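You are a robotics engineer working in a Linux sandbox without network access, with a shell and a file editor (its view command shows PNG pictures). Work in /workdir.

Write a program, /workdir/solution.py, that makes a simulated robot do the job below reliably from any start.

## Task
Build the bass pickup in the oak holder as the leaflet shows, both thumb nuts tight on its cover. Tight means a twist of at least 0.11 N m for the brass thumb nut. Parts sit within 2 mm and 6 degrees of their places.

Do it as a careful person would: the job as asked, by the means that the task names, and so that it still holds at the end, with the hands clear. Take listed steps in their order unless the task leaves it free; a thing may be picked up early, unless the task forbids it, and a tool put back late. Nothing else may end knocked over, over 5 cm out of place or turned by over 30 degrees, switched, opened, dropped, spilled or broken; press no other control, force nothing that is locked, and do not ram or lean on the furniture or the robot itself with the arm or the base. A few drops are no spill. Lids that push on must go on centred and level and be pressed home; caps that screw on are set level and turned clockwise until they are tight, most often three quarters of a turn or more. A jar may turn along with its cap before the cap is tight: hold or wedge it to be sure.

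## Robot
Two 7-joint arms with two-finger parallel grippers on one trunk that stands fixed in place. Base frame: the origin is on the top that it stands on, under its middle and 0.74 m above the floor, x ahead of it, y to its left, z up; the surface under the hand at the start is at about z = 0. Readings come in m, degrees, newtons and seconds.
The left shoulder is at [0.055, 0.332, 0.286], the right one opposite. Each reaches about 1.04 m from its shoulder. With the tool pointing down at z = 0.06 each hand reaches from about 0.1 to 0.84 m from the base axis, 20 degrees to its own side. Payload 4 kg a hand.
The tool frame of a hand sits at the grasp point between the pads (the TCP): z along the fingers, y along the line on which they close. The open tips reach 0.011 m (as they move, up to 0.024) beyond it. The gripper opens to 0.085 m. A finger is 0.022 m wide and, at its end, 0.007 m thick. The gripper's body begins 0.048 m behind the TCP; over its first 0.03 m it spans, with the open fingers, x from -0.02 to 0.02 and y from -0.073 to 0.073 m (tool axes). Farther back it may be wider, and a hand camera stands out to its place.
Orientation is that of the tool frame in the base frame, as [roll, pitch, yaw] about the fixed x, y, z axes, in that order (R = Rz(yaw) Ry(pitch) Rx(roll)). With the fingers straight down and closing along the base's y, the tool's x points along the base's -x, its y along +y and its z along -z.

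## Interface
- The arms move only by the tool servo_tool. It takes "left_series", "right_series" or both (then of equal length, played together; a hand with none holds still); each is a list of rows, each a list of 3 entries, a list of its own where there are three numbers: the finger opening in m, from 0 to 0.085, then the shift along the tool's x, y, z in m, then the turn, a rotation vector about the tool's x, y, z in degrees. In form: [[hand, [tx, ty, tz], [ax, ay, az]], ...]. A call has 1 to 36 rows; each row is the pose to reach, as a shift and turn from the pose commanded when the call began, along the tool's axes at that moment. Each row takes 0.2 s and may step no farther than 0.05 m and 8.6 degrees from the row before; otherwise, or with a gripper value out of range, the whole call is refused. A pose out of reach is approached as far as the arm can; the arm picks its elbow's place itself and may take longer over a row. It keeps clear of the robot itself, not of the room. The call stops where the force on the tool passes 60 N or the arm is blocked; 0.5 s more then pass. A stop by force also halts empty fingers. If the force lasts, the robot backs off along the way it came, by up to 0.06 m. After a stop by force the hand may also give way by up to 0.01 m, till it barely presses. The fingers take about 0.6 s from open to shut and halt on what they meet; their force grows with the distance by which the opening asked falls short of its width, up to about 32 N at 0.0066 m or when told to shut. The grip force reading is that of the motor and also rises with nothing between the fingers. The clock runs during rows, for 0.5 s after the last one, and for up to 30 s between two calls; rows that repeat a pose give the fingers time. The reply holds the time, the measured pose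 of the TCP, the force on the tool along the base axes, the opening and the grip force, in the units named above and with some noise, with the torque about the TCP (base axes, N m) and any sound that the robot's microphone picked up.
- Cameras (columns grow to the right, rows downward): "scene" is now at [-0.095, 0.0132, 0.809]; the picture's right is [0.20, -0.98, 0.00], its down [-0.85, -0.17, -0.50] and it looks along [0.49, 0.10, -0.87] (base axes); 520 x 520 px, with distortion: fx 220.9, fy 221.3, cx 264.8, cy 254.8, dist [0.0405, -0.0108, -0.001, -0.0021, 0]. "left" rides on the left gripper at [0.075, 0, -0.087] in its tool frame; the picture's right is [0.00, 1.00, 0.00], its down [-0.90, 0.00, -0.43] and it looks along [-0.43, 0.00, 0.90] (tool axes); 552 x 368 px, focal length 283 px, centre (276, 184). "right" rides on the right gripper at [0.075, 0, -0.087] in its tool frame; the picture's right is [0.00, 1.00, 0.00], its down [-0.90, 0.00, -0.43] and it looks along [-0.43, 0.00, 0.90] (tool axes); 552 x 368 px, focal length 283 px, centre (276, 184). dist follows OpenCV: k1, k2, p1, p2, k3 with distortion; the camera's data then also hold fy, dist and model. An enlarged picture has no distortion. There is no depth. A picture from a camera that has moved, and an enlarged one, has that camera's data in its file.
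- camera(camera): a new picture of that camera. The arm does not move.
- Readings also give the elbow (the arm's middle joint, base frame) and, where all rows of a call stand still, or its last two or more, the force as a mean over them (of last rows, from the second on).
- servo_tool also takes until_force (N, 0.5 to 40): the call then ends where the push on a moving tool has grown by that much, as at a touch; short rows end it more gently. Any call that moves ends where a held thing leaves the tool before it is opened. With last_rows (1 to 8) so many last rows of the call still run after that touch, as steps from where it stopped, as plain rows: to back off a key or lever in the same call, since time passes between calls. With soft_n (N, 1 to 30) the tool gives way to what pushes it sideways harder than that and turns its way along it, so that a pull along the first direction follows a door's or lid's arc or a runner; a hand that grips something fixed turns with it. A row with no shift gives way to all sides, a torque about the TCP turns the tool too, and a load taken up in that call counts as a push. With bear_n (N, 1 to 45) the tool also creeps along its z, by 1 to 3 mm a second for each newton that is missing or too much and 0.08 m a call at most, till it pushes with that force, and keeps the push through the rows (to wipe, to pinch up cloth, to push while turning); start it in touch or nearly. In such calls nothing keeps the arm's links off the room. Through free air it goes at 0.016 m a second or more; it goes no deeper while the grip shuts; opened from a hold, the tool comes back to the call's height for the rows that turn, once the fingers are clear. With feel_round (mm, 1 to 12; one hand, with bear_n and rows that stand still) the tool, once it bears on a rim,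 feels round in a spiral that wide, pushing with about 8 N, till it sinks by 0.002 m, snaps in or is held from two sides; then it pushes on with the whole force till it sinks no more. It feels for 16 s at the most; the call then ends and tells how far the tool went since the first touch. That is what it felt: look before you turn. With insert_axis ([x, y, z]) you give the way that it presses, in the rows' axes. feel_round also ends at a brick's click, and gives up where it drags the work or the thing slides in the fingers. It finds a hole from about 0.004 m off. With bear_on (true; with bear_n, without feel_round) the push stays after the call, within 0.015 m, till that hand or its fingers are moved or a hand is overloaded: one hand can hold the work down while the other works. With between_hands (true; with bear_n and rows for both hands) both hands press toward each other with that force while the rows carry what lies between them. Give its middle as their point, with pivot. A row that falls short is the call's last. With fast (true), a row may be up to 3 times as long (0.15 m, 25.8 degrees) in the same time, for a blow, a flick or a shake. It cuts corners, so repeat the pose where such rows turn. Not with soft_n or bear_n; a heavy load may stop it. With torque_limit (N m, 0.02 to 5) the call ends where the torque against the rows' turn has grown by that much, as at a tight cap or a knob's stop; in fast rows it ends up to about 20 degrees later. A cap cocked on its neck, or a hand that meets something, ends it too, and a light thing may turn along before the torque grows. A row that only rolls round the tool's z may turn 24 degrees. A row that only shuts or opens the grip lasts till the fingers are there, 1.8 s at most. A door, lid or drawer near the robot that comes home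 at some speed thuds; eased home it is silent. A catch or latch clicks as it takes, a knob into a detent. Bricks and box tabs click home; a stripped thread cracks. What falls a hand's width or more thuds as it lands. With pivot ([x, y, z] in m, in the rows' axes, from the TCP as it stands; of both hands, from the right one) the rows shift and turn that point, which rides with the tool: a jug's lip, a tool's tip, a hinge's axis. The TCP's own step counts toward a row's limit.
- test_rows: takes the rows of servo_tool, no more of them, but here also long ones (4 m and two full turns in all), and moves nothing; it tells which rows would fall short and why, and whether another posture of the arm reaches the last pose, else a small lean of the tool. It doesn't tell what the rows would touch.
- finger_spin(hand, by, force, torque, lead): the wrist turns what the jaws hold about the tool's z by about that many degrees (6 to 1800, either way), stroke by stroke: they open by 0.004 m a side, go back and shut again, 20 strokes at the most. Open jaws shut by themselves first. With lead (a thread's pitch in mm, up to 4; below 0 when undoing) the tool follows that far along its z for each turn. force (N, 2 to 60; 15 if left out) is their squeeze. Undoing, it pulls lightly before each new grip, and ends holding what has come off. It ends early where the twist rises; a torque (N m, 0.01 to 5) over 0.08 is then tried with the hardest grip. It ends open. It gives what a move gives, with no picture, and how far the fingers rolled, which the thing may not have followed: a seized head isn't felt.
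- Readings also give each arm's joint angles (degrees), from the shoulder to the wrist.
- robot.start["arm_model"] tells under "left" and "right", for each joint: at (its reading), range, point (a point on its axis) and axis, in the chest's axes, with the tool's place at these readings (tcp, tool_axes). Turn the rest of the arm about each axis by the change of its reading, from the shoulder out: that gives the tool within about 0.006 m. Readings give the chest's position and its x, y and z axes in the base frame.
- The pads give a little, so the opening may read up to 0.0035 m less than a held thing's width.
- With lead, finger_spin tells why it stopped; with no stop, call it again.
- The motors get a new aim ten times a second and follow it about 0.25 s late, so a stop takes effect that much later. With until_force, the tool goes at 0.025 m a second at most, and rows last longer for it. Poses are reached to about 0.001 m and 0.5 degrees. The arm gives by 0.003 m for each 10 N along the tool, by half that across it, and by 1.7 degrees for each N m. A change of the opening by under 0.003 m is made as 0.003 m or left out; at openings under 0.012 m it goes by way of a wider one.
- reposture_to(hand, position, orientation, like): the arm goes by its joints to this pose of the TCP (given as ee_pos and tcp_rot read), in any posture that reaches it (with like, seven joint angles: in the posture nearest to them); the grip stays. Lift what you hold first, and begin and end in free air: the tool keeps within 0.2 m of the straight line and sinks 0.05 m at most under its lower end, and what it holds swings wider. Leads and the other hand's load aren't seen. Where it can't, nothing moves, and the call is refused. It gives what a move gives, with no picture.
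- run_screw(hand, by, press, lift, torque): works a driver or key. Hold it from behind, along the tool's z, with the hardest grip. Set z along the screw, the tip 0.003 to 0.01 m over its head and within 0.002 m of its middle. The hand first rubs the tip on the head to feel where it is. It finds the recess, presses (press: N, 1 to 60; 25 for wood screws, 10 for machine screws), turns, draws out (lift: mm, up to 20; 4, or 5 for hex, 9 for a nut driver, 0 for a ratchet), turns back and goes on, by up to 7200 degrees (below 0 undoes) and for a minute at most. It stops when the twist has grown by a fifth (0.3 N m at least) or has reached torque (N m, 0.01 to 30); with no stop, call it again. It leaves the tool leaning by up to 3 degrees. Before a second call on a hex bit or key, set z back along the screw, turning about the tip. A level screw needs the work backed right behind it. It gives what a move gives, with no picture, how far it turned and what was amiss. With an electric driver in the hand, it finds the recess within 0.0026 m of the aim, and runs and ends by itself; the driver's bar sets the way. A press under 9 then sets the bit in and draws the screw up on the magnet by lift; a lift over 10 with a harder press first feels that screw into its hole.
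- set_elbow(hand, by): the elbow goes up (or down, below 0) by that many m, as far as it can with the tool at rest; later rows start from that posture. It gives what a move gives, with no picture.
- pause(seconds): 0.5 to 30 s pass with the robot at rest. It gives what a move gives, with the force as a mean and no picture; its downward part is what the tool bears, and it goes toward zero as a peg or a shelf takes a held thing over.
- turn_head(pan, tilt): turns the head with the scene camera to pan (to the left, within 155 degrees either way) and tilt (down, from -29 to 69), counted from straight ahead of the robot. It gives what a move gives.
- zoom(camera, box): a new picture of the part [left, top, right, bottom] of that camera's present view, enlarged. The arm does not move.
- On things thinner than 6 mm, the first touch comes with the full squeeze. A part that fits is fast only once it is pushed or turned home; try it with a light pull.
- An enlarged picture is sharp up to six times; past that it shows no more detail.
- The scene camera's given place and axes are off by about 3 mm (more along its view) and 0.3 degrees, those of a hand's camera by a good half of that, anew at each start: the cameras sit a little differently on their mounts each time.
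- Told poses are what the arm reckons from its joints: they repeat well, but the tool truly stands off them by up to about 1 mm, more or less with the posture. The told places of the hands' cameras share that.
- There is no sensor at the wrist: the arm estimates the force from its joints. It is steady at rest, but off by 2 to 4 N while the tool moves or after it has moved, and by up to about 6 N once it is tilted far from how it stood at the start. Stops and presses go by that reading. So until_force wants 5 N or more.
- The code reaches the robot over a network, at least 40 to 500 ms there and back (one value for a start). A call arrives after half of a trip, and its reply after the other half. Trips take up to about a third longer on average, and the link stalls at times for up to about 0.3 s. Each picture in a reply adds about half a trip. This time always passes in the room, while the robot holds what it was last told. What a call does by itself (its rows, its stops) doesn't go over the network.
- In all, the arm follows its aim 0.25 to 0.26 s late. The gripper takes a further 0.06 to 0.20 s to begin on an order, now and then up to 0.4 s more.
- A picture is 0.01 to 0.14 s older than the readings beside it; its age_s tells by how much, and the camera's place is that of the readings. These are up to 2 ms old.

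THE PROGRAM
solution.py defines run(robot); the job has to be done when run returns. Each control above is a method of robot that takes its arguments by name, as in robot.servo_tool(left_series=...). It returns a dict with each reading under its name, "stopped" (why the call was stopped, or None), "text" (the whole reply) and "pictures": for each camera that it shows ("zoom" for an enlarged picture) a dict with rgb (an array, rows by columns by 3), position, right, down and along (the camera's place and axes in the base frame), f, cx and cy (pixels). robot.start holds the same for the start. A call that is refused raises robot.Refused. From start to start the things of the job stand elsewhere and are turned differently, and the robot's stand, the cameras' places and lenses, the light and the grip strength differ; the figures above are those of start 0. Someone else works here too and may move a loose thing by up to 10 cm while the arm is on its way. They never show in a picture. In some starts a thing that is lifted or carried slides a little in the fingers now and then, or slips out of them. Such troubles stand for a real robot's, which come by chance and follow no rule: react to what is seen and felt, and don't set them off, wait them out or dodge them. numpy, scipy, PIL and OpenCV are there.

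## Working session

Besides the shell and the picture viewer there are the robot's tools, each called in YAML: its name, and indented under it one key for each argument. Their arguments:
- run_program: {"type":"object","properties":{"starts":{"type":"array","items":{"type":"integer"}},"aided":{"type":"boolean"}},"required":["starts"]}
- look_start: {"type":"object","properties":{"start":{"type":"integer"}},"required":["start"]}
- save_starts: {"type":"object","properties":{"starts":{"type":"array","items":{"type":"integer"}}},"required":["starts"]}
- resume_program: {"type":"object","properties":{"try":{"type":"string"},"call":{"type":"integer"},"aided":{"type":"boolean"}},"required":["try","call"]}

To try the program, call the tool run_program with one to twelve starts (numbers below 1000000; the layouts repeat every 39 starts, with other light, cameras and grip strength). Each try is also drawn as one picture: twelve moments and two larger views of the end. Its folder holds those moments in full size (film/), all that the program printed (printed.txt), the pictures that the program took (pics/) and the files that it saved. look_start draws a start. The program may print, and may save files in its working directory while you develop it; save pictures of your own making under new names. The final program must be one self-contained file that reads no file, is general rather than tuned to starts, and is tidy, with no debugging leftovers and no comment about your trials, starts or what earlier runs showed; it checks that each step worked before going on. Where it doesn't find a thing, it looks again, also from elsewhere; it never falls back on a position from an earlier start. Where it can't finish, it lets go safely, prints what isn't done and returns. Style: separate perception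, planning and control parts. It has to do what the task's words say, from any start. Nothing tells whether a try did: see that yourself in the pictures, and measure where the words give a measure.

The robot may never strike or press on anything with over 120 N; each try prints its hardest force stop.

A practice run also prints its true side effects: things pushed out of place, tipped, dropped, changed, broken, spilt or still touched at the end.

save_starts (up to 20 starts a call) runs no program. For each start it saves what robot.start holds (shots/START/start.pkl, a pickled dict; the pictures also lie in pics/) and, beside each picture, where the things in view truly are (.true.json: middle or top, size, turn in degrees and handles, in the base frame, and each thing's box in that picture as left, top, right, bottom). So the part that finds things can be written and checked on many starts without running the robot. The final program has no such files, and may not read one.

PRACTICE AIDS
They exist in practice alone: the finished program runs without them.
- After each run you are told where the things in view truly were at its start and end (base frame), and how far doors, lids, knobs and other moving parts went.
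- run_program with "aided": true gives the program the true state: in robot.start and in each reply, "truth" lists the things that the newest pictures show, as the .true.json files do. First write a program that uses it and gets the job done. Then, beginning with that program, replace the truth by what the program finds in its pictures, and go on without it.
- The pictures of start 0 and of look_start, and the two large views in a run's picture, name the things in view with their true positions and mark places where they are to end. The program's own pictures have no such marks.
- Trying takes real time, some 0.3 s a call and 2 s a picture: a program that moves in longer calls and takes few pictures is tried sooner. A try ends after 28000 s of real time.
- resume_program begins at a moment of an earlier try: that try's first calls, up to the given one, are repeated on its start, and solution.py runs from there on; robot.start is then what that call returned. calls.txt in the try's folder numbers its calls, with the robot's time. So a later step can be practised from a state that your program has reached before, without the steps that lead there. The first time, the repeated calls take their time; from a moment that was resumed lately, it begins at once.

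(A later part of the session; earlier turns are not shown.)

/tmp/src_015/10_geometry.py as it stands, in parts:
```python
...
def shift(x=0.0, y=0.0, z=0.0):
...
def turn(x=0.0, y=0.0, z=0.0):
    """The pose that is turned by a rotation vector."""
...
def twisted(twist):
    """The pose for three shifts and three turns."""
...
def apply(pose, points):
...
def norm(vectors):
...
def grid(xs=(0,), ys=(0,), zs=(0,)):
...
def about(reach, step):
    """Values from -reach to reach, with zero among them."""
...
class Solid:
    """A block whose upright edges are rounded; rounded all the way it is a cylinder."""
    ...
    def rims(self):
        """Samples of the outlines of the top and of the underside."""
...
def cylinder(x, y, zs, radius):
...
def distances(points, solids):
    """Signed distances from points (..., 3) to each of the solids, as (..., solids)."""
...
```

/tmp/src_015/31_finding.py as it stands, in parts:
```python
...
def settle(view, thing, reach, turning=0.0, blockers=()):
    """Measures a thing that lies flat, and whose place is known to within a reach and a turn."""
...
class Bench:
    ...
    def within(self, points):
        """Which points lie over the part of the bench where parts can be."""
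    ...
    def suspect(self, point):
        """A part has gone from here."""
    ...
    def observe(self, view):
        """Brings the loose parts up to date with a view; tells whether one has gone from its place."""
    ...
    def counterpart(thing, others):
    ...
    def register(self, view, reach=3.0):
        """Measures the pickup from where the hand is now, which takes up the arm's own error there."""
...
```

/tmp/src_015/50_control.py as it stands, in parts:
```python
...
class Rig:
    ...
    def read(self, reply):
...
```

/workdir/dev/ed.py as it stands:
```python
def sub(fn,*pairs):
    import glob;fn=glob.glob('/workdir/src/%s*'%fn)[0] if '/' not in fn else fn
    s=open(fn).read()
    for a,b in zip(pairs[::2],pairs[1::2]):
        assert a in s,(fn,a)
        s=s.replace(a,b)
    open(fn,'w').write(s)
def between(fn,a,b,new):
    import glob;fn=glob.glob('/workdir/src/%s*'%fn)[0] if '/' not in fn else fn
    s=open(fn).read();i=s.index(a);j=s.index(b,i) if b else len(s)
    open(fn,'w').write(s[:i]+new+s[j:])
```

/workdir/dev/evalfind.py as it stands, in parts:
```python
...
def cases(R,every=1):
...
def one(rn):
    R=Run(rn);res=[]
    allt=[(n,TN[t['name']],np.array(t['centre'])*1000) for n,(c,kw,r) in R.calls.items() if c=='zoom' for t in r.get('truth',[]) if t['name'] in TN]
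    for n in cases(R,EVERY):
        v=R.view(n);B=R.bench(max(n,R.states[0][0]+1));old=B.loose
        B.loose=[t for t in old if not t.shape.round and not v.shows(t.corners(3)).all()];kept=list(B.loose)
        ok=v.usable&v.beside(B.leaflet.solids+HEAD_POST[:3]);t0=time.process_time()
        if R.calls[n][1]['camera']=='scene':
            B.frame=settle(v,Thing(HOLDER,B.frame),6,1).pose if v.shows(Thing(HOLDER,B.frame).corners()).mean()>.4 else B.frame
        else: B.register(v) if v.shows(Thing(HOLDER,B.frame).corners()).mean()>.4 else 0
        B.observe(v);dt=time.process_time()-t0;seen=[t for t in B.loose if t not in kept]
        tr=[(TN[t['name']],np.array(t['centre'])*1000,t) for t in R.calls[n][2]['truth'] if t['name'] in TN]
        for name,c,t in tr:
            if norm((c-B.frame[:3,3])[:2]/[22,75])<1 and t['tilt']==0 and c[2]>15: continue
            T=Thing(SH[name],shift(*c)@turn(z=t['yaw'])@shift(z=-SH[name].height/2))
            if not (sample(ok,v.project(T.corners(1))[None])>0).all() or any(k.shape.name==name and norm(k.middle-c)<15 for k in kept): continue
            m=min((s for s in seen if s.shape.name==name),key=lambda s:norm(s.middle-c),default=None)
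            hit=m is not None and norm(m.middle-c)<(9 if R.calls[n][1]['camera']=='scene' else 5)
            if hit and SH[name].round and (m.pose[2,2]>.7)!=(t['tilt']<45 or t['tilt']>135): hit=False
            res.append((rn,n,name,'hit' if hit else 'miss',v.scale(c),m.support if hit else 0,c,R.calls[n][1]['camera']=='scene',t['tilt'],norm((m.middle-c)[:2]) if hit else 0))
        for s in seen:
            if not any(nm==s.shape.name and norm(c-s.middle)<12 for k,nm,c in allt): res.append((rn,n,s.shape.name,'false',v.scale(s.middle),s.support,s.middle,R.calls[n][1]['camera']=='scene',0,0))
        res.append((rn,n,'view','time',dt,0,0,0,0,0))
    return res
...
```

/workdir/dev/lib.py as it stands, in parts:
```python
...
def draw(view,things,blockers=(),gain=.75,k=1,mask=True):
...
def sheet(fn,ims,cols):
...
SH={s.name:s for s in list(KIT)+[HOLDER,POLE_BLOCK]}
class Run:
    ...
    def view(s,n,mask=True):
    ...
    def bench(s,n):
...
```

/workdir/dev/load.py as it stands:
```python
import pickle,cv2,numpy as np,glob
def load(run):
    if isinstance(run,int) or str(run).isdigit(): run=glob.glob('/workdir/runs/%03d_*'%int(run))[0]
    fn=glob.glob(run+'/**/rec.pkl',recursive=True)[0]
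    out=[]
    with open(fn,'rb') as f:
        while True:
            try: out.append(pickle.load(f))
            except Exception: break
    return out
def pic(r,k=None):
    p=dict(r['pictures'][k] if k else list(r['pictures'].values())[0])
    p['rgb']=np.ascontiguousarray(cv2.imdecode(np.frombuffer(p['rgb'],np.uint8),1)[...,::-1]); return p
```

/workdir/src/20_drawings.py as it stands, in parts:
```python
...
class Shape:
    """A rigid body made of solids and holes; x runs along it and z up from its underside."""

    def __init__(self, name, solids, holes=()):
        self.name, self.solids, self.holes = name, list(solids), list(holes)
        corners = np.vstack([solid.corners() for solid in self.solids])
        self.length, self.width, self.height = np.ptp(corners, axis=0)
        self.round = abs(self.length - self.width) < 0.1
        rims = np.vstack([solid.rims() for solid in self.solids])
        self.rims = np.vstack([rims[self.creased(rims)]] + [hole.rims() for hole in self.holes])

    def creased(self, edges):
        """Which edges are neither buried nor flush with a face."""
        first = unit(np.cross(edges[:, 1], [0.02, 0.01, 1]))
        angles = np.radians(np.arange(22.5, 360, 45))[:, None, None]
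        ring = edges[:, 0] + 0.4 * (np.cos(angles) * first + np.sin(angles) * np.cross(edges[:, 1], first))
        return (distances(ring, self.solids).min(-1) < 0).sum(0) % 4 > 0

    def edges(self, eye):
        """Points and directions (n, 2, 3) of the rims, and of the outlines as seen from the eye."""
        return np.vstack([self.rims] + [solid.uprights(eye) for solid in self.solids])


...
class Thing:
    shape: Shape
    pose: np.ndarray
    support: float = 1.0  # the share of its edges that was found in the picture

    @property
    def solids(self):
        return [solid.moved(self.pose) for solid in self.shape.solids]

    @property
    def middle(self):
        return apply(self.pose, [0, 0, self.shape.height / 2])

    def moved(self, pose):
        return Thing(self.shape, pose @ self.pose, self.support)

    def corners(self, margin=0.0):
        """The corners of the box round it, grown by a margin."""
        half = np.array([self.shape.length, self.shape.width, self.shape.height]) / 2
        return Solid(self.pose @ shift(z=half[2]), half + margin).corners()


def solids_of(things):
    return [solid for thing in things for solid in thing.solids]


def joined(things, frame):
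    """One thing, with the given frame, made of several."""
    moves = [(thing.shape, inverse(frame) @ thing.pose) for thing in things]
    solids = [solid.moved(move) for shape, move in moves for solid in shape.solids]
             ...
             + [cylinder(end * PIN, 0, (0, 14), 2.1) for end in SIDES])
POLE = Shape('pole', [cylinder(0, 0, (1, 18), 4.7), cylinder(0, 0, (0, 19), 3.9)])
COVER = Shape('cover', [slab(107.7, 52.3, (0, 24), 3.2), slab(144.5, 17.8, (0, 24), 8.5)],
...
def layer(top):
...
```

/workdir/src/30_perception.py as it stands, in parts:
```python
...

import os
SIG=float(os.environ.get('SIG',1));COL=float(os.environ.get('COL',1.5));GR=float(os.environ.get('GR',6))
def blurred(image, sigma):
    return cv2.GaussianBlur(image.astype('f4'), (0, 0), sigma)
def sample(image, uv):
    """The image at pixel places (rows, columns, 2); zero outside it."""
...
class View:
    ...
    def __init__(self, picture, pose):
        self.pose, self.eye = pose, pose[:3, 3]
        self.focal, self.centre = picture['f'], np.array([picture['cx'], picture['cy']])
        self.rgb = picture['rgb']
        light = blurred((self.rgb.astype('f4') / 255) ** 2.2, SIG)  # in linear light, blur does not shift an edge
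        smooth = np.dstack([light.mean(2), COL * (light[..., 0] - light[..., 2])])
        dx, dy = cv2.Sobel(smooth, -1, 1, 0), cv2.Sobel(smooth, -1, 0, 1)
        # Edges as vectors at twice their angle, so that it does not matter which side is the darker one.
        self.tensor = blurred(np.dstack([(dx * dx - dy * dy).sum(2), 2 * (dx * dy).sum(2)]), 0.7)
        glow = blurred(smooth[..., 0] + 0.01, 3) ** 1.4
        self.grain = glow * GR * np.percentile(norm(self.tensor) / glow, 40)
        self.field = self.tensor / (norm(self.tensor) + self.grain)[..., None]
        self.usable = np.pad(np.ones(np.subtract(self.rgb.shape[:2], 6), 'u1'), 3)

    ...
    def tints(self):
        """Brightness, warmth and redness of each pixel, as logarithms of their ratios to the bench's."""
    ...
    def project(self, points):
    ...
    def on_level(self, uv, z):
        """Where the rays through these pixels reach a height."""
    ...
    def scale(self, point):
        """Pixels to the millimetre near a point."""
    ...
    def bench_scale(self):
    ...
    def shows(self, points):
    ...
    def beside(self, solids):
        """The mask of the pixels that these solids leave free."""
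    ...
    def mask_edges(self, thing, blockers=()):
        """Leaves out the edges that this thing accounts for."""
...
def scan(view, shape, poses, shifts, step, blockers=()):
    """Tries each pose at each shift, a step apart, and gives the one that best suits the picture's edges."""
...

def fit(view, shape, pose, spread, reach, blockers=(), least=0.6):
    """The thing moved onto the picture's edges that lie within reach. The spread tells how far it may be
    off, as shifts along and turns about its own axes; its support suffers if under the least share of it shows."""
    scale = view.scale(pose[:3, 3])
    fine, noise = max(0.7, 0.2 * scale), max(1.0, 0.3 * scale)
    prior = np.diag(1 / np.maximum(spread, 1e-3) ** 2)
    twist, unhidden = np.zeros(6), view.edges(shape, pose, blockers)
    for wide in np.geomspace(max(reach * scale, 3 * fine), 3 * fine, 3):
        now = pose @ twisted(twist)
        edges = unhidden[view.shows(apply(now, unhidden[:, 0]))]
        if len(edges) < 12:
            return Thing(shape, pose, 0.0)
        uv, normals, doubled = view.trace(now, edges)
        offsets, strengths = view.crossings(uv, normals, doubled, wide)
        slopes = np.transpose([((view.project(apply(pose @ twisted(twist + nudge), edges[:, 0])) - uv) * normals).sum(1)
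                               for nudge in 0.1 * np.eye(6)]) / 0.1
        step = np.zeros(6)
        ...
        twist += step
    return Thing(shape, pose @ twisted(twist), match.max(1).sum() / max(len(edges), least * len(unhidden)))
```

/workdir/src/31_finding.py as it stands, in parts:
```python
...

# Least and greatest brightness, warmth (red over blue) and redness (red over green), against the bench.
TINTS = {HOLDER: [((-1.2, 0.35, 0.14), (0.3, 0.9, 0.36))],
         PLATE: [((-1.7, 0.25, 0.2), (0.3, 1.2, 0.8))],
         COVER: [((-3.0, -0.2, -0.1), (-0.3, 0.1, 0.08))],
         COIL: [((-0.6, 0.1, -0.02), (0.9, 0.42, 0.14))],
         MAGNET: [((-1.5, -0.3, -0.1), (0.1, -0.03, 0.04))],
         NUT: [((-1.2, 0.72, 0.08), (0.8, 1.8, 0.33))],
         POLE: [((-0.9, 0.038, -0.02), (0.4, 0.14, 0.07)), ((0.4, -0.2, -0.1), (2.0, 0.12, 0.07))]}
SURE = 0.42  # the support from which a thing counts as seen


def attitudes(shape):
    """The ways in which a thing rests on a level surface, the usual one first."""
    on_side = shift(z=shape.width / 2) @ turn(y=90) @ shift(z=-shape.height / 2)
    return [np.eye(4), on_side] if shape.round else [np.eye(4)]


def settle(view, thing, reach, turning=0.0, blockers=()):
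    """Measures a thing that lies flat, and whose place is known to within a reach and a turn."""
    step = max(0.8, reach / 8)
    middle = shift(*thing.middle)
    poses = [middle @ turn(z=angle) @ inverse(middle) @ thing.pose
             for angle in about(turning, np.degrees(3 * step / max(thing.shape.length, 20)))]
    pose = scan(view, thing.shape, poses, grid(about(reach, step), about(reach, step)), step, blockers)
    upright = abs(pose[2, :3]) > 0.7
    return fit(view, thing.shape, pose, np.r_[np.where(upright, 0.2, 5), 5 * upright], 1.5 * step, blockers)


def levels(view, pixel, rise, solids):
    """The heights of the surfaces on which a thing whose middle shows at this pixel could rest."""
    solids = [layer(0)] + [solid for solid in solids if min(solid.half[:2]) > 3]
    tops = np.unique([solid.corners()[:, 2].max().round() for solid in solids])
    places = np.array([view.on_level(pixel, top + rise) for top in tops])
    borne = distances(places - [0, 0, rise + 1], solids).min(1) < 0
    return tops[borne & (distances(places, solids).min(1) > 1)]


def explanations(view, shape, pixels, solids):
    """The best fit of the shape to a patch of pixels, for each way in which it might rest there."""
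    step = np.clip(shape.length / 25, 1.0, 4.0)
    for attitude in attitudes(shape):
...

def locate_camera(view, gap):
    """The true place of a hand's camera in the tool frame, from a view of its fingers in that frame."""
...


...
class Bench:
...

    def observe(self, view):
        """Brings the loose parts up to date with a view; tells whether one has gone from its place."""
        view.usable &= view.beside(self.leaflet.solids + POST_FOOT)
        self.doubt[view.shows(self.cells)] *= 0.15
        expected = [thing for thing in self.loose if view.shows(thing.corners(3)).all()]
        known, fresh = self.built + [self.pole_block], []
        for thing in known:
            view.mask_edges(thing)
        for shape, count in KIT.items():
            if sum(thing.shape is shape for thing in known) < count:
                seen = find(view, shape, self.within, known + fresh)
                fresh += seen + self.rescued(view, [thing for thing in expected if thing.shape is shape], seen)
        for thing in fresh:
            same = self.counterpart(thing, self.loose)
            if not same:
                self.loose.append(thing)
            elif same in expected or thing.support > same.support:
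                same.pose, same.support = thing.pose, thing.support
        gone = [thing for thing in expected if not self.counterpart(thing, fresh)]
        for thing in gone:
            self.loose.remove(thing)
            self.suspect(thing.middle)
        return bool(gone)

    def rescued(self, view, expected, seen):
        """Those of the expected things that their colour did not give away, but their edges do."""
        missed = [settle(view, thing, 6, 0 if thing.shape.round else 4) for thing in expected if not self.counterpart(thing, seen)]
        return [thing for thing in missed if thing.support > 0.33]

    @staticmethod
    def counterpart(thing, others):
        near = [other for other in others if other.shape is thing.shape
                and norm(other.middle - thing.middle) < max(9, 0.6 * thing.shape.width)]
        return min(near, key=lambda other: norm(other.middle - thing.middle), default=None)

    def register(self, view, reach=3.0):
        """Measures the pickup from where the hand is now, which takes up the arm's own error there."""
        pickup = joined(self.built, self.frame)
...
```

View /workdir/pics/s0.png

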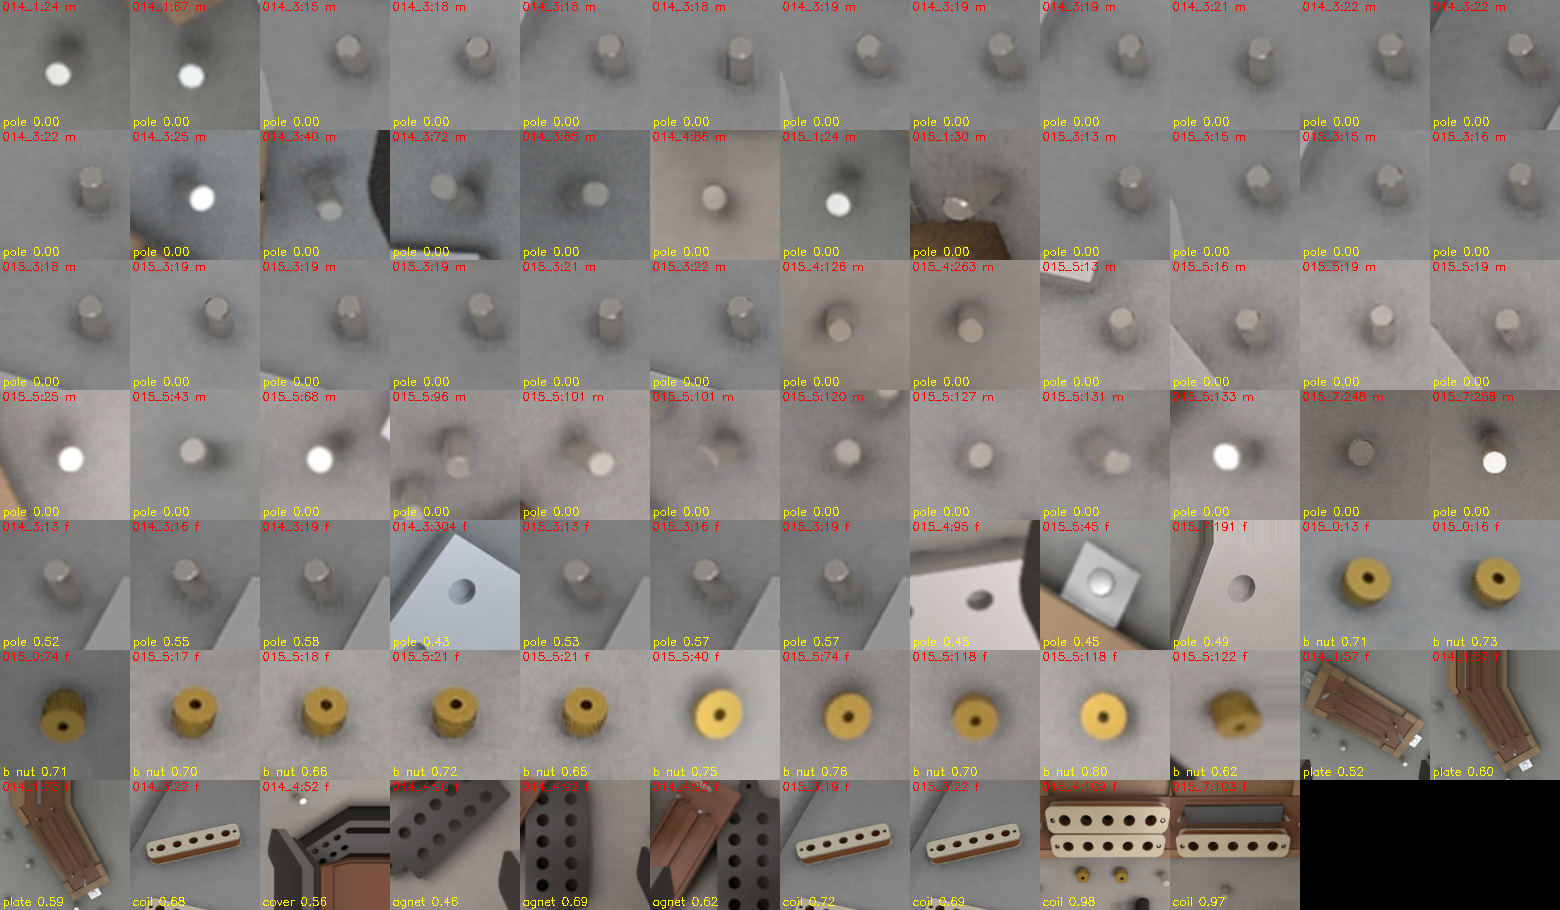

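```bash
cd /workdir; python3 - <<'E'
exec(open('/workdir/dev/ed.py').read())
sub('/workdir/dev/evalfind.py',"<(9 if","<(14 if","norm(c-s.middle)<12","norm(c-s.middle)<15")
E
cat > dev/polefeat.py <<'E'
exec(open('/workdir/dev/evalfind.py').read().split("def one")[0])
def relief(v):
    s=v.bench_scale();g=v.tints[...,0];return blurred(g,2.0*s)-blurred(g,5.0*s)
def one(rn):
    R=Run(rn);res=[]
    allt=[(n,np.array(t['centre'])*1000,t['tilt']) for n,(c,kw,r) in R.calls.items() if c=='zoom' for t in r.get('truth',[]) if t['name']=='steel pole']
    for n in cases(R,1):
        v=R.view(n);B=R.bench(max(n,R.states[0][0]+1));sc=R.calls[n][1]['camera']=='scene'
        if sc and (n%2 or n<16): continue
        v.usable&=v.beside(B.leaflet.solids+POST_FOOT);ok=v.usable.copy()
        known=B.built+[B.pole_block]+[t for t in B.loose if t.shape is not POLE]
        free=v.usable&v.beside(solids_of(known));rl=relief(v);s=v.bench_scale()
        pk=(rl==ndimage.maximum_filter(rl,int(9*s)|1))&(rl>.008)&(free>0)&(abs(v.tints[...,1])<.2)
        tr=[np.array(t['centre'])*1000 for t in R.calls[n][2]['truth'] if t['name']=='steel pole' and t['tilt']<10 and t['centre'][2]<.012]
        tr=[c for c in tr if (sample(free,v.project(c+grid((-6,6),(-6,6),(-9,9)))[None])>0).all()];got=set()
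        for y,x in sorted(np.argwhere(pk),key=lambda p:-rl[p[0],p[1]])[:25]:
            p=v.on_level(np.array([x+.5,y+.5]),18.5)
            if not B.within(p[None])[0]: continue
            t=settle(v,Thing(POLE,shift(*p[:2])),2.5);tol=14 if sc else 5
            k=[i for i,c in enumerate(tr) if norm((c-t.middle)[:2])<tol and i not in got]
            lab='hit' if k else 'other' if any(norm((c-t.middle)[:2])<22 for _,c,_ in allt) else 'false'
            got|=set(k[:1]);ring=v.project(t.middle+[0,0,9.5]+np.array([[np.cos(a),np.sin(a),0] for a in np.radians(np.arange(0,360,30))])*np.array([2.7,6])[:,None,None])
            a,b=sample(v.tints[...,0].copy(),ring);base=sample(v.tints[...,0].copy(),v.project(t.middle*[1,1,0]+np.array([[np.cos(a),np.sin(a),0] for a in np.radians(np.arange(0,360,30))])*np.array([7,18])[:,None,None]))
            res.append((rn,n,'pole',lab,v.scale(p),t.support,t.middle,sc,rl[y,x],np.percentile(a-b,25),np.median(base[1])-np.median(base[0]),v.tints[y,x,1]))
        for i,c in enumerate(tr):
            if i not in got: res.append((rn,n,'pole','miss',v.scale(c),0,c,sc,0,0,0,0))
    return res
res=sum(mp.Pool(2).map(one,['014_1','014_3','014_4','015_0','015_1','015_3','015_4','015_5','015_7'],1),[]);pickle.dump(res,open('/tmp/res.pkl','wb'))
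np.set_printoptions(precision=3)
print(collections.Counter(r[3] for r in res))
for lab,ps in(('hit',[1,5,15,50]),('false',[50,85,95,99])):
    X=np.array([[r[5],r[8],r[9],r[10],r[11]] for r in res if r[3]==lab]);print(lab,'support relief rim shadow warmth');print(np.percentile(X,ps,axis=0))
H=np.array([r[5] for r in res if r[3]=='hit']);F=np.array([r[5] for r in res if r[3]=='false'])
print([(t,round((H>t).mean(),3),int((F>t).sum())) for t in (.15,.2,.25,.3,.35,.4)])
E
export OMP_NUM_THREADS=1 OPENBLAS_NUM_THREADS=1; time python3 dev/polefeat.py; SIG=1.4 python3 dev/polefeat.py | tail -1;  GR=3 python3 dev/polefeat.py | tail -1;  SIG=1.4 COL=2.5 python3 dev/polefeat.py | tail -1
```

```text
Counter({'false': 5445, 'other': 629, 'hit': 380, 'miss': 23})
hit support relief rim shadow warmth
[[ 0.275  0.054 -0.012  0.081 -0.123]
 [ 0.325  0.083  0.058  0.097 -0.056]
 [ 0.37   0.099  0.095  0.119  0.014]
 [ 0.445  0.163  0.212  0.151  0.063]]
false support relief rim shadow warmth
[[ 0.087  0.063 -0.01   0.    -0.001]
 [ 0.13   0.177  0.005  0.1    0.011]
 [ 0.174  0.242  0.014  0.246  0.021]
 [ 0.239  0.29   0.032  0.462  0.037]]
[(0.15, np.float64(1.0), 466), (0.2, np.float64(0.997), 145), (0.25, np.float64(0.995), 43), (0.3, np.float64(0.974), 23), (0.35, np.float64(0.918), 3), (0.4, np.float64(0.734), 1)]
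[(0.15, np.float64(1.0), 443), (0.2, np.float64(1.0), 139), (0.25, np.float64(0.992), 45), (0.3, np.float64(0.963), 23), (0.35, np.float64(0.824), 2), (0.4, np.float64(0.534), 2)]
[(0.15, np.float64(1.0), 885), (0.2, np.float64(1.0), 218), (0.25, np.float64(0.997), 63), (0.3, np.float64(0.984), 26), (0.35, np.float64(0.939), 4), (0.4, np.float64(0.792), 1)]
[(0.15, np.float64(1.0), 418), (0.2, np.float64(1.0), 134), (0.25, np.float64(0.997), 43), (0.3, np.float64(0.979), 22), (0.35, np.float64(0.895), 2), (0.4, np.float64(0.679), 1)]
real	0m39.669s
user	1m11.746s
sys	0m0.247s
```

```bash
cd /workdir; export OMP_NUM_THREADS=1 OPENBLAS_NUM_THREADS=1; python3 dev/polefeat.py >/dev/null; python3 - <<'E'
import pickle
res=pickle.load(open('/tmp/res.pkl','rb'))
res=[r for r in res if r[3]=='miss' or r[3]=='false' and r[5]>.27 or r[3]=='hit' and (r[5]<.31 or r[9]<.03)]
print([(round(float(r[9]),2),round(float(r[10]),2),round(float(r[11]),2)) for r in res if r[3]=='false'])
pickle.dump(res,open('/tmp/res.pkl','wb'))
E
python3 dev/seemiss.py miss:pole:24 false:pole:36 hit:pole:24
```

```text
[(-0.04, 0.01, -0.01), (-0.0, -0.08, -0.01), (0.02, 0.12, 0.03), (0.02, 0.16, 0.03), (0.01, 0.01, 0.04), (0.0, 0.04, 0.04), (0.01, 0.0, 0.03), (0.01, 0.03, 0.03), (0.05, 0.2, -0.04), (-0.04, -0.02, 0.06), (0.01, -0.01, -0.05), (-0.06, 0.02, 0.02), (-0.05, 0.01, -0.01), (-0.0, -0.08, -0.02), (0.01, -0.13, 0.03), (0.0, 0.04, 0.04), (0.0, 0.03, 0.03), (0.0, -0.04, 0.03), (0.01, -0.16, 0.04), (0.01, -0.13, 0.03), (0.0, -0.31, 0.03), (-0.0, -0.1, -0.01), (0.01, -0.3, -0.01), (-0.07, 0.05, -0.0), (-0.11, 0.05, 0.04), (0.02, 0.05, -0.02), (0.04, -0.06, -0.06), (0.02, 0.11, 0.02), (-0.07, 0.11, -0.03), (-0.0, 0.12, -0.01)]
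```

View /workdir/pics/s0.png

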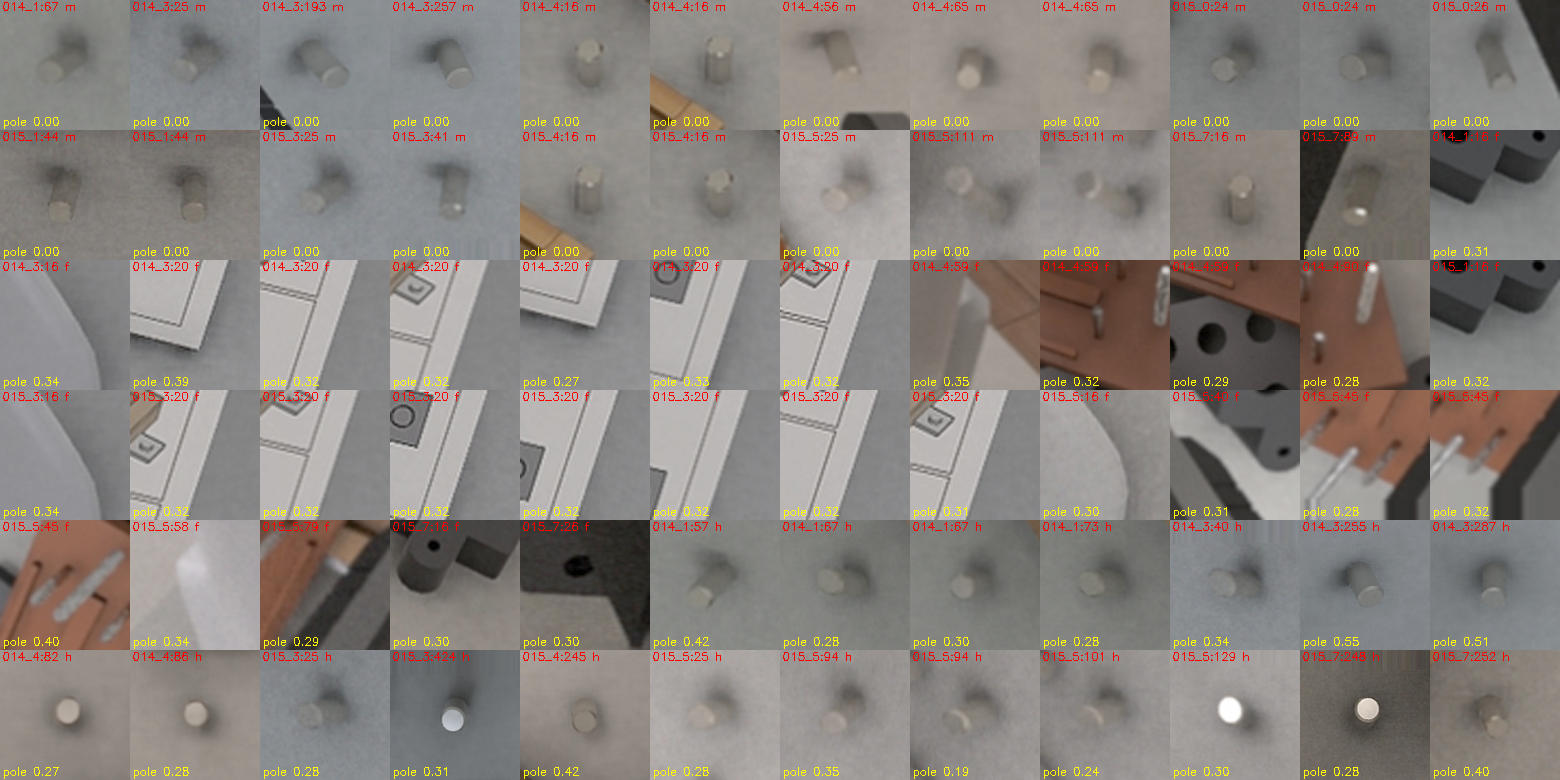

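```bash
cd /workdir; python3 - <<'E'
exec(open('/workdir/dev/ed.py').read())
sub('30','''import os
SIG=float(os.environ.get('SIG',1));COL=float(os.environ.get('COL',1.5));GR=float(os.environ.get('GR',6))
''','',"** 2.2, SIG)","** 2.2, 1.0)","COL *","1.8 *","glow * GR *","5 * glow *",
"    return Thing(shape, pose @ twisted(twist), match.max(1).sum() / max(len(edges), least * len(unhidden)))\n",
'''    shown = min(1, len(edges) / (least * len(unhidden)))
    return Thing(shape, pose @ twisted(twist), shown * all_round(match.max(1), doubled) / shape.crispness)
''',
'''def fit(view,''','''def all_round(matches, doubled):
    """The mean match of some edges, marked down if those that run in one direction match badly."""
    angles = np.radians(np.arange(0, 360, 45))
    alike = ((1 + doubled @ [np.cos(angles), np.sin(angles)]) / 2) ** 4
    worst = ((matches @ alike + 0.5 * matches.mean()) / (alike.sum(0) + 0.5)).min()
    return np.sqrt(worst * matches.mean())


def fit(view,''')
sub('20','''    """A rigid body made of solids and holes; x runs along it and z up from its underside."""

    def __init__(self, name, solids, holes=()):
        self.name, self.solids, self.holes = name, list(solids), list(holes)
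''','''    """A rigid body made of solids and holes; x runs along it and z up from its underside.
    Its crispness tells how well its edges stand out in a picture."""

    def __init__(self, name, solids, holes=(), crispness=1.0):
        self.name, self.solids, self.holes, self.crispness = name, list(solids), list(holes), crispness
''',"cylinder(0, 0, (0, 19), 3.9)])","cylinder(0, 0, (0, 19), 3.9)], crispness=0.6)",
'''    def moved(self, pose):
        return Thing(''','''    @property
    def bottom(self):
        return self.corners()[:, 2].min()

    @property
    def lean(self):
        """The angle between its z axis and the vertical."""
        return np.degrees(np.arccos(min(1, abs(self.pose[2, 2]))))

    @property
    def askew(self):
        """Whether it rests neither on its underside nor, if it is round, on its side."""
        return self.lean > 3 and not (self.shape.round and self.lean > 87)

    def moved(self, pose):
        return Thing(''','''        return Solid(self.pose @ shift(z=half[2]), half + margin).corners()
''','''        return Solid(self.pose @ shift(z=half[2]), half + margin).corners()

    def outline(self):
        """Points along its rims."""
        return apply(self.pose, self.shape.rims[:, 0])

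    def tipped(self, x=0.0, y=0.0, z=0.0):
        """Its pose after a turn about its middle."""
        return shift(*self.middle) @ turn(x, y, z) @ shift(*-self.middle) @ self.pose
''')
between('31',"# Least and greatest","def locate_camera",'''# Least and greatest brightness, warmth (red over blue) and redness (red over green), against the bench.
TINTS = {HOLDER: ((-1.2, 0.35, 0.14), (0.3, 0.9, 0.36)),
         PLATE: ((-1.7, 0.25, 0.2), (0.3, 1.2, 0.8)),
         COVER: ((-3.0, -0.2, -0.1), (-0.3, 0.1, 0.08)),
         COIL: ((-0.6, 0.1, -0.02), (0.9, 0.42, 0.14)),
         MAGNET: ((-1.5, -0.3, -0.1), (0.1, -0.03, 0.04)),
         NUT: ((-1.2, 0.72, 0.08), (0.8, 1.8, 0.33)),
         POLE: ((-0.75, -0.25, -0.12), (2.5, 0.25, 0.12))}
SURE = 0.42  # the support from which a thing counts as seen
PLAIN = 0.6  # the support from which no other explanation is sought


def attitudes(shape):
    """The ways in which a thing rests on a level surface, the usual one first."""
    on_side = shift(z=shape.width / 2) @ turn(y=90) @ shift(z=-shape.height / 2)
    return [np.eye(4), on_side] if shape.round else [np.eye(4)]


def tinted(view, shape):
    return cv2.inRange(view.tints, *TINTS[shape]) // 255


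def settle(view, thing, reach, turning=0.0, blockers=()):
    """Measures a thing whose place is known to within a reach and a turn."""
    step = max(0.8, reach / 8)
    poses = [thing.tipped(z=angle) for angle in about(turning, np.degrees(3 * step / max(thing.shape.length, 20)))]
    pose = scan(view, thing.shape, poses, grid(about(reach, step), about(reach, step)), step, blockers)
    upright = abs(pose[2, :3]) > 0.7
    spread = np.r_[np.where(upright, 0.2, 5), 5 * upright]
    return fit(view, thing.shape, pose, spread.clip(2) if thing.askew else spread, 1.5 * step, blockers)


def unsettle(view, thing):
    """Measures a thing that may lean on others, starting from a level pose that looks roughly alike."""
    along, across = thing.pose[:3, 0], thing.pose[:3, 1]
    pitches, rolls = (about(30, 6), about(30, 15)) if thing.shape.width > 20 and not thing.shape.round else (about(36, 9), about(45, 22.5))
    poses = [thing.tipped(*pitch * across + roll * along) for pitch in pitches for roll in rolls]
    pose = scan(view, thing.shape, poses, grid(about(6, 1.5), about(6, 1.5)), 1.5)
    depth = 1.5 if thing.shape.round else 6
    for reach in (3, 1.5):
        thing = fit(view, thing.shape, pose, [depth, depth, depth, 8, 6, 4], reach)
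        pose = thing.pose
    return thing


def levels(view, pixels, rise, solids):
    """The heights of the surfaces on which a thing whose middle shows at one of these pixels could rest."""
    solids = [layer(0)] + [solid for solid in solids if min(solid.half[:2]) > 3]
    tops = np.unique([solid.corners()[:, 2].max().round() for solid in solids])
    places = np.array([view.on_level(pixels[::len(pixels) // 12 + 1], top + rise) for top in tops])
    borne = distances(places - [0, 0, rise + 1], solids).min(-1) < 0
    return tops[(borne & (distances(places, solids).min(-1) > 1)).any(1)]


def laid(view, shape, attitude, level, pixels):
    """The shape in an attitude and at a level, moved and turned to where it best suits a patch of pixels."""
    step = np.clip(shape.length / 25, 1.0, 4.0)
    spin = 6 if not shape.round else 180 if attitude[2, 2] > 0.9 else 12
    places = view.on_level(pixels, level + Thing(shape, attitude).middle[2])
    places = np.unique((places / step).round(), axis=0) * step * [1, 1, 0]
    poses = [shift(*places.mean(0)[:2], level) @ turn(z=angle) @ attitude for angle in range(0, 180, spin)]
    pose = scan(view, shape, poses, places - places.mean(0), step)
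    return settle(view, Thing(shape, pose), step, spin % 180 / 2)


def credit(view, thing, solids):
    """The support of a thing, less for an unusual attitude; none if it has the wrong colour, floats or cuts into a solid."""
    gap = distances(thing.outline(), solids + [layer(0)]).min()
    spots = view.project(thing.middle + grid(*[(-0.3 * min(thing.shape.width, thing.shape.height), 0.3 * min(thing.shape.width, thing.shape.height))] * 3))
    if not -3 < gap < 4 or thing.shape.round and sample(tinted(view, thing.shape).astype('f4'), spots[None]).mean() < 0.5:
        return 0.0
    return thing.support - 0.06 * sum([thing.lean > 3, thing.askew, thing.bottom > 2])


def explain(view, shape, pixels, solids, thorough):
    """The most credible thing of a shape at a patch of pixels, and its credit."""
    flat = [laid(view, shape, attitude, level, pixels) for attitude in attitudes(shape)
            for level in (levels(view, pixels, Thing(shape, attitude).middle[2], solids) if shape.round else [0])]
    tries = [(thing, credit(view, thing, solids)) for thing in flat]
    if thorough and not shape.round and tries[0][1] < PLAIN:
        leaning = [unsettle(view, laid(view, shape, np.eye(4), level, pixels)) for level in (8, 20, 32, 44)]
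        tries += [(thing, credit(view, thing, solids)) for thing in leaning]
    return max(tries, key=lambda pair: pair[1], default=(None, 0.0))


def patches(view, shape, free):
    """Patches of pixels that have the colour and roughly the size of the shape, the plainest first."""
    scale = view.bench_scale()
    alike = tinted(view, shape) * view.usable
    for _ in range(KIT.get(shape, 1) + 8):
        likeness = blurred(alike * free, 0.22 * min(shape.width, 30) * scale)
        if likeness.max() < 0.5:
            return
        labels, _ = ndimage.label(likeness > 0.3)
        patch = labels == labels.flat[likeness.argmax()]
        before = free.sum()
        if 0.25 < patch.sum() / scale ** 2 / (shape.length * shape.width) < 15:
            yield np.argwhere(patch)[:, ::-1] + 0.5
        if free.sum() == before:
            alike[patch] = 0


def blobs(view, shape, free):
    """Discs of pixels round small spots that are lighter or darker than all round them, the plainest first.
    A steel part mirrors the bench; it shows only by its top, its gleam or its shadow."""
    scale = view.bench_scale()
    smooth = blurred(view.tints[..., 0], 3.2 * scale)
    xx, yy, xy = (cv2.Sobel(smooth, -1, *orders) for orders in ((2, 0), (0, 2), (1, 1)))
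    marked = (abs(xx + yy) - np.hypot(xx - yy, 2 * xy)) * (3.2 * scale) ** 2 / 8
    peaks = (marked == ndimage.maximum_filter(marked, int(10 * scale))) & (marked > 0.008) & (tinted(view, shape) > 0)
    unexplained = blurred(norm(view.field) * view.usable, 4 * scale)
    disc = grid(about(9 * scale, 0.7 * scale), about(9 * scale, 0.7 * scale))[:, :2]
    disc = disc[norm(disc) < 9 * scale]
    for row, column in sorted(np.argwhere(peaks & (unexplained > 0.2)), key=lambda at: -marked[at[0], at[1]])[:60]:
        if free[row, column]:
            yield disc + (column + 0.5, row + 0.5)


def find(view, shape, within, known=(), thorough=False):
    """Things of one shape besides the known ones: likely parts of the picture are tried against its edges."""
    free = view.beside(solids_of(thing for thing in known if thing.shape is shape))
    found = []
    for pixels in (blobs if shape is POLE else patches)(view, shape, free):
        if within(view.on_level(pixels, shape.height / 2)).mean() > 0.5:
            thing, worth = explain(view, shape, pixels, solids_of([*known, *found]), thorough)
            if worth > SURE:
                found.append(thing)
                view.mask_edges(thing)
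                free &= view.beside(thing.solids)
    return found


''')
between('31',"    def observe(self","    @staticmethod",'''    def observe(self, view):
        """Brings the loose parts up to date with a view."""
        view.usable &= view.beside(self.leaflet.solids + POST_FOOT)
        self.doubt[view.shows(self.cells)] *= 0.15
        expected = [thing for thing in self.loose if view.shows(thing.corners(3)).all()]
        pickup = joined(self.built, self.frame)
        known = self.built + [self.pole_block]
        for thing in (pickup, self.pole_block):
            seen = settle(view, thing, 5, 0) if view.shows(thing.outline()).any() else thing
            view.mask_edges(seen if seen.support > 0.15 else thing)
        for shape, count in KIT.items():
            if sum(thing.shape is shape for thing in known) < count:
                known += self.observe_shape(view, shape, known, expected)

    def observe_shape(self, view, shape, known, expected):
        """Updates the loose parts of one shape, and gives them."""
        before = [thing for thing in self.loose if thing.shape is shape]
        elsewhere = [thing for thing in before if thing not in expected]
        thorough = len(elsewhere) + sum(thing.shape is shape for thing in known) < KIT[shape]
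        others = [thing for thing in self.loose if thing not in known and thing.shape is not shape]
        fresh = find(view, shape, self.within, known, thorough)
        for thing in before:
            seen = self.counterpart(thing, fresh)
            if seen:
                fresh.remove(seen)
            elif view.shows(thing.outline()).any():
                seen = settle(view, thing, 6, 0 if shape.round else 4)
                view.mask_edges(seen if seen.support > 0.15 else thing)
            if seen and seen.support > (0.8 * SURE if thing in expected else thing.support):
                thing.pose, thing.support = seen.pose, seen.support
            elif thing in expected:
                self.loose.remove(thing)
                self.suspect(thing.middle)
        self.loose += fresh
        return [thing for thing in self.loose if thing.shape is shape]

''')
E
export OMP_NUM_THREADS=1 OPENBLAS_NUM_THREADS=1; time python3 dev/evalfind.py 1;  python3 dev/seemiss.py miss:pole:24 false:pole:36 miss:long:18 false:long:18
```

```text
views 328 cpu 3.04 max 9.01
base plate | scene 4/4 s0.57/0.58 fp0(0.00) | far 7/10 s0.62/0.66 fp0(0.00) | near 0/0 s0.00/0.00 fp0(0.00)
magnet     | scene 21/21 s0.59/0.65 fp1(0.45) | far 12/14 s0.48/0.59 fp0(0.00) | near 10/12 s0.50/0.58 fp0(0.00)
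coil       | scene 40/40 s0.65/0.71 fp0(0.00) | far 28/28 s0.59/0.67 fp0(0.00) | near 0/0 s0.00/0.00 fp0(0.00)
pole       | scene 256/256 s0.67/0.83 fp64(0.76) | far 208/215 s0.52/0.65 fp18(0.79) | near 79/82 s0.54/0.72 fp3(0.61)
cover      | scene 0/0 s0.00/0.00 fp0(0.00) | far 7/7 s0.64/0.74 fp0(0.00) | near 0/0 s0.00/0.00 fp0(0.00)
thumb nut  | scene 27/27 s0.63/0.67 fp11(0.69) | far 18/18 s0.61/0.67 fp13(0.75) | near 25/25 s0.63/0.66 fp0(0.00)
real	8m35.570s
user	16m45.947s
sys	0m3.860s
```

View /workdir/pics/s0.png

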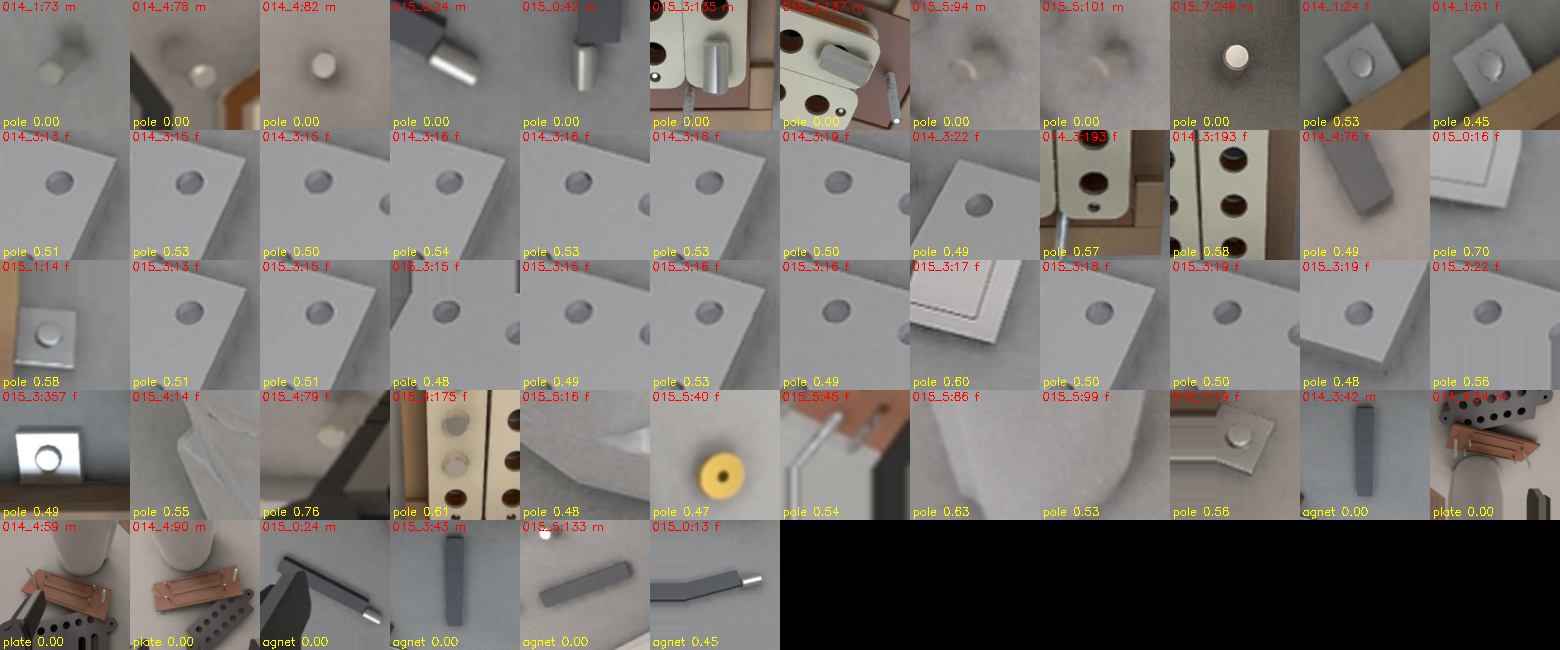

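```bash
cd /workdir; cat > dev/why.py <<'E'
exec(open('/workdir/dev/lib.py').read())
# why.py shape run:n ...  prints the explanations tried for a shape and draws the best ones
np.set_printoptions(precision=1)
shape=SH[sys.argv[1]];ims=[];_credit=credit
for a in sys.argv[2:]:
    rn,n=a.split(':');n=int(n);R=Run(rn);v=R.view(n);B=R.bench(max(n,R.states[0][0]+1));L=[]
    def credit(view,thing,solids):
        c=_credit(view,thing,solids)
        if thing.shape is shape: L.append((thing,c,distances(thing.outline(),solids+[layer(0)]).min()))
        return c
    if v.shows(Thing(HOLDER,B.frame).corners()).mean()>.2 and R.calls[n][1]['camera']!='scene': B.register(v)
    B.loose=[t for t in B.loose if t.shape is not shape];t0=time.time();B.observe(v)
    L.sort(key=lambda x:-x[0].support);print(a,len(L),'%.1fs'%(time.time()-t0),[(t.middle.round().tolist(),round(t.lean),round(t.support,2),round(c,2),round(float(g),1)) for t,c,g in L[:4]])
    ims.append(draw(v,[t for t,c,g in L[:2]],gain=.6))
sheet('pics/s0.png',ims,3)
E
python3 dev/why.py magnet 014_3:42 015_5:133 015_0:24 | sed 's/np.float64//g'; cp pics/s0.png pics/s1.png; python3 dev/why.py pole 015_0:24 015_0:42 015_3:135 015_3:137 015_7:248 015_5:86| sed 's/np.float64//g'; python3 -c "
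import cv2,numpy as np
cv2.imwrite('pics/s0.png',np.vstack([cv2.imread('pics/s1.png'),cv2.imread('pics/s0.png')]))"
```

```text
014_3:42 6 1.4s [([428.0, -58.0, 3.0], 0, (0.61), (0.61), -0.0), ([445.0, 50.0, 26.0], 14, (0.55), 0.0, 12.6), ([442.0, 49.0, 11.0], 1, (0.5), 0.0, 6.7), ([447.0, 51.0, 26.0], 20, (0.45), 0.0, 8.6)]
015_5:133 5 6.1s [([448.0, 179.0, 24.0], 13, (0.53), 0.0, 15.3), ([448.0, 175.0, 22.0], 17, (0.51), 0.0, 8.8), ([448.0, 176.0, 22.0], 17, (0.51), 0.0, 9.2), ([448.0, 175.0, 21.0], 17, (0.51), 0.0, 8.5)]
015_0:24 5 6.5s [([214.0, 37.0, 10.0], 35, (0.58), (0.46), -1.3), ([222.0, 39.0, 22.0], 7, (0.5), 0.0, 15.7), ([225.0, 27.0, 17.0], 36, (0.43), 0.0, 4.7), ([211.0, 35.0, 3.0], 0, (0.42), (0.42), 0.0)]
015_0:24 387 6.7s [([234.0, -12.0, 11.0], 90, (0.64), (0.52), -0.5), ([224.0, 171.0, 10.0], 0, (0.58), (0.58), 0.0), ([239.0, 141.0, 9.0], 0, (0.53), (0.53), -0.0), ([227.0, 173.0, 5.0], 90, (0.4), (0.34), 0.1)]
015_0:42 66 1.6s [([227.0, -12.0, 12.0], 90, (0.56), (0.44), 0.5), ([227.0, -12.0, 11.0], 90, (0.55), (0.43), -0.5), ([227.0, -13.0, 10.0], 90, (0.54), (0.42), -1.4), ([228.0, -14.0, 8.0], 90, (0.49), (0.37), -1.1)]
015_3:135 73 1.2s [([396.0, 118.0, 9.0], 0, (0.99), (0.99), -0.0), ([347.0, 138.0, 49.0], 0, (0.45), (0.39), -0.6), ([347.0, 138.0, 49.0], 0, (0.44), (0.38), -0.6), ([346.0, 132.0, 39.0], 0, (0.44), (0.38), -0.6)]
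015_3:137 34 0.7s [([336.0, 141.0, 27.0], 90, (0.36), (0.24), -2.2), ([351.0, 141.0, 47.0], 90, (0.32), (0.2), -0.3), ([357.0, 139.0, 50.0], 0, (0.32), (0.26), -0.4), ([357.0, 139.0, 51.0], 0, (0.32), (0.26), -0.4)]
015_7:248 50 1.0s [([24.0, 460.0, 9.0], 0, (0.56), (0.56), -0.0), ([57.0, 413.0, 9.0], 0, (0.41), (0.41), -0.0), ([57.0, 413.0, 9.0], 0, (0.39), (0.39), -0.0), ([25.0, 460.0, 22.0], 90, (0.33), (0.21), 3.7)]
015_5:86 102 1.9s [([13.0, 313.0, 5.0], 90, (0.63), (0.57), 0.1), ([170.0, 290.0, 9.0], 0, (0.58), (0.58), -0.0), ([137.0, 363.0, 10.0], 0, (0.58), (0.58), 0.0), ([148.0, 336.0, 10.0], 0, (0.55), (0.55), 0.0)]
```

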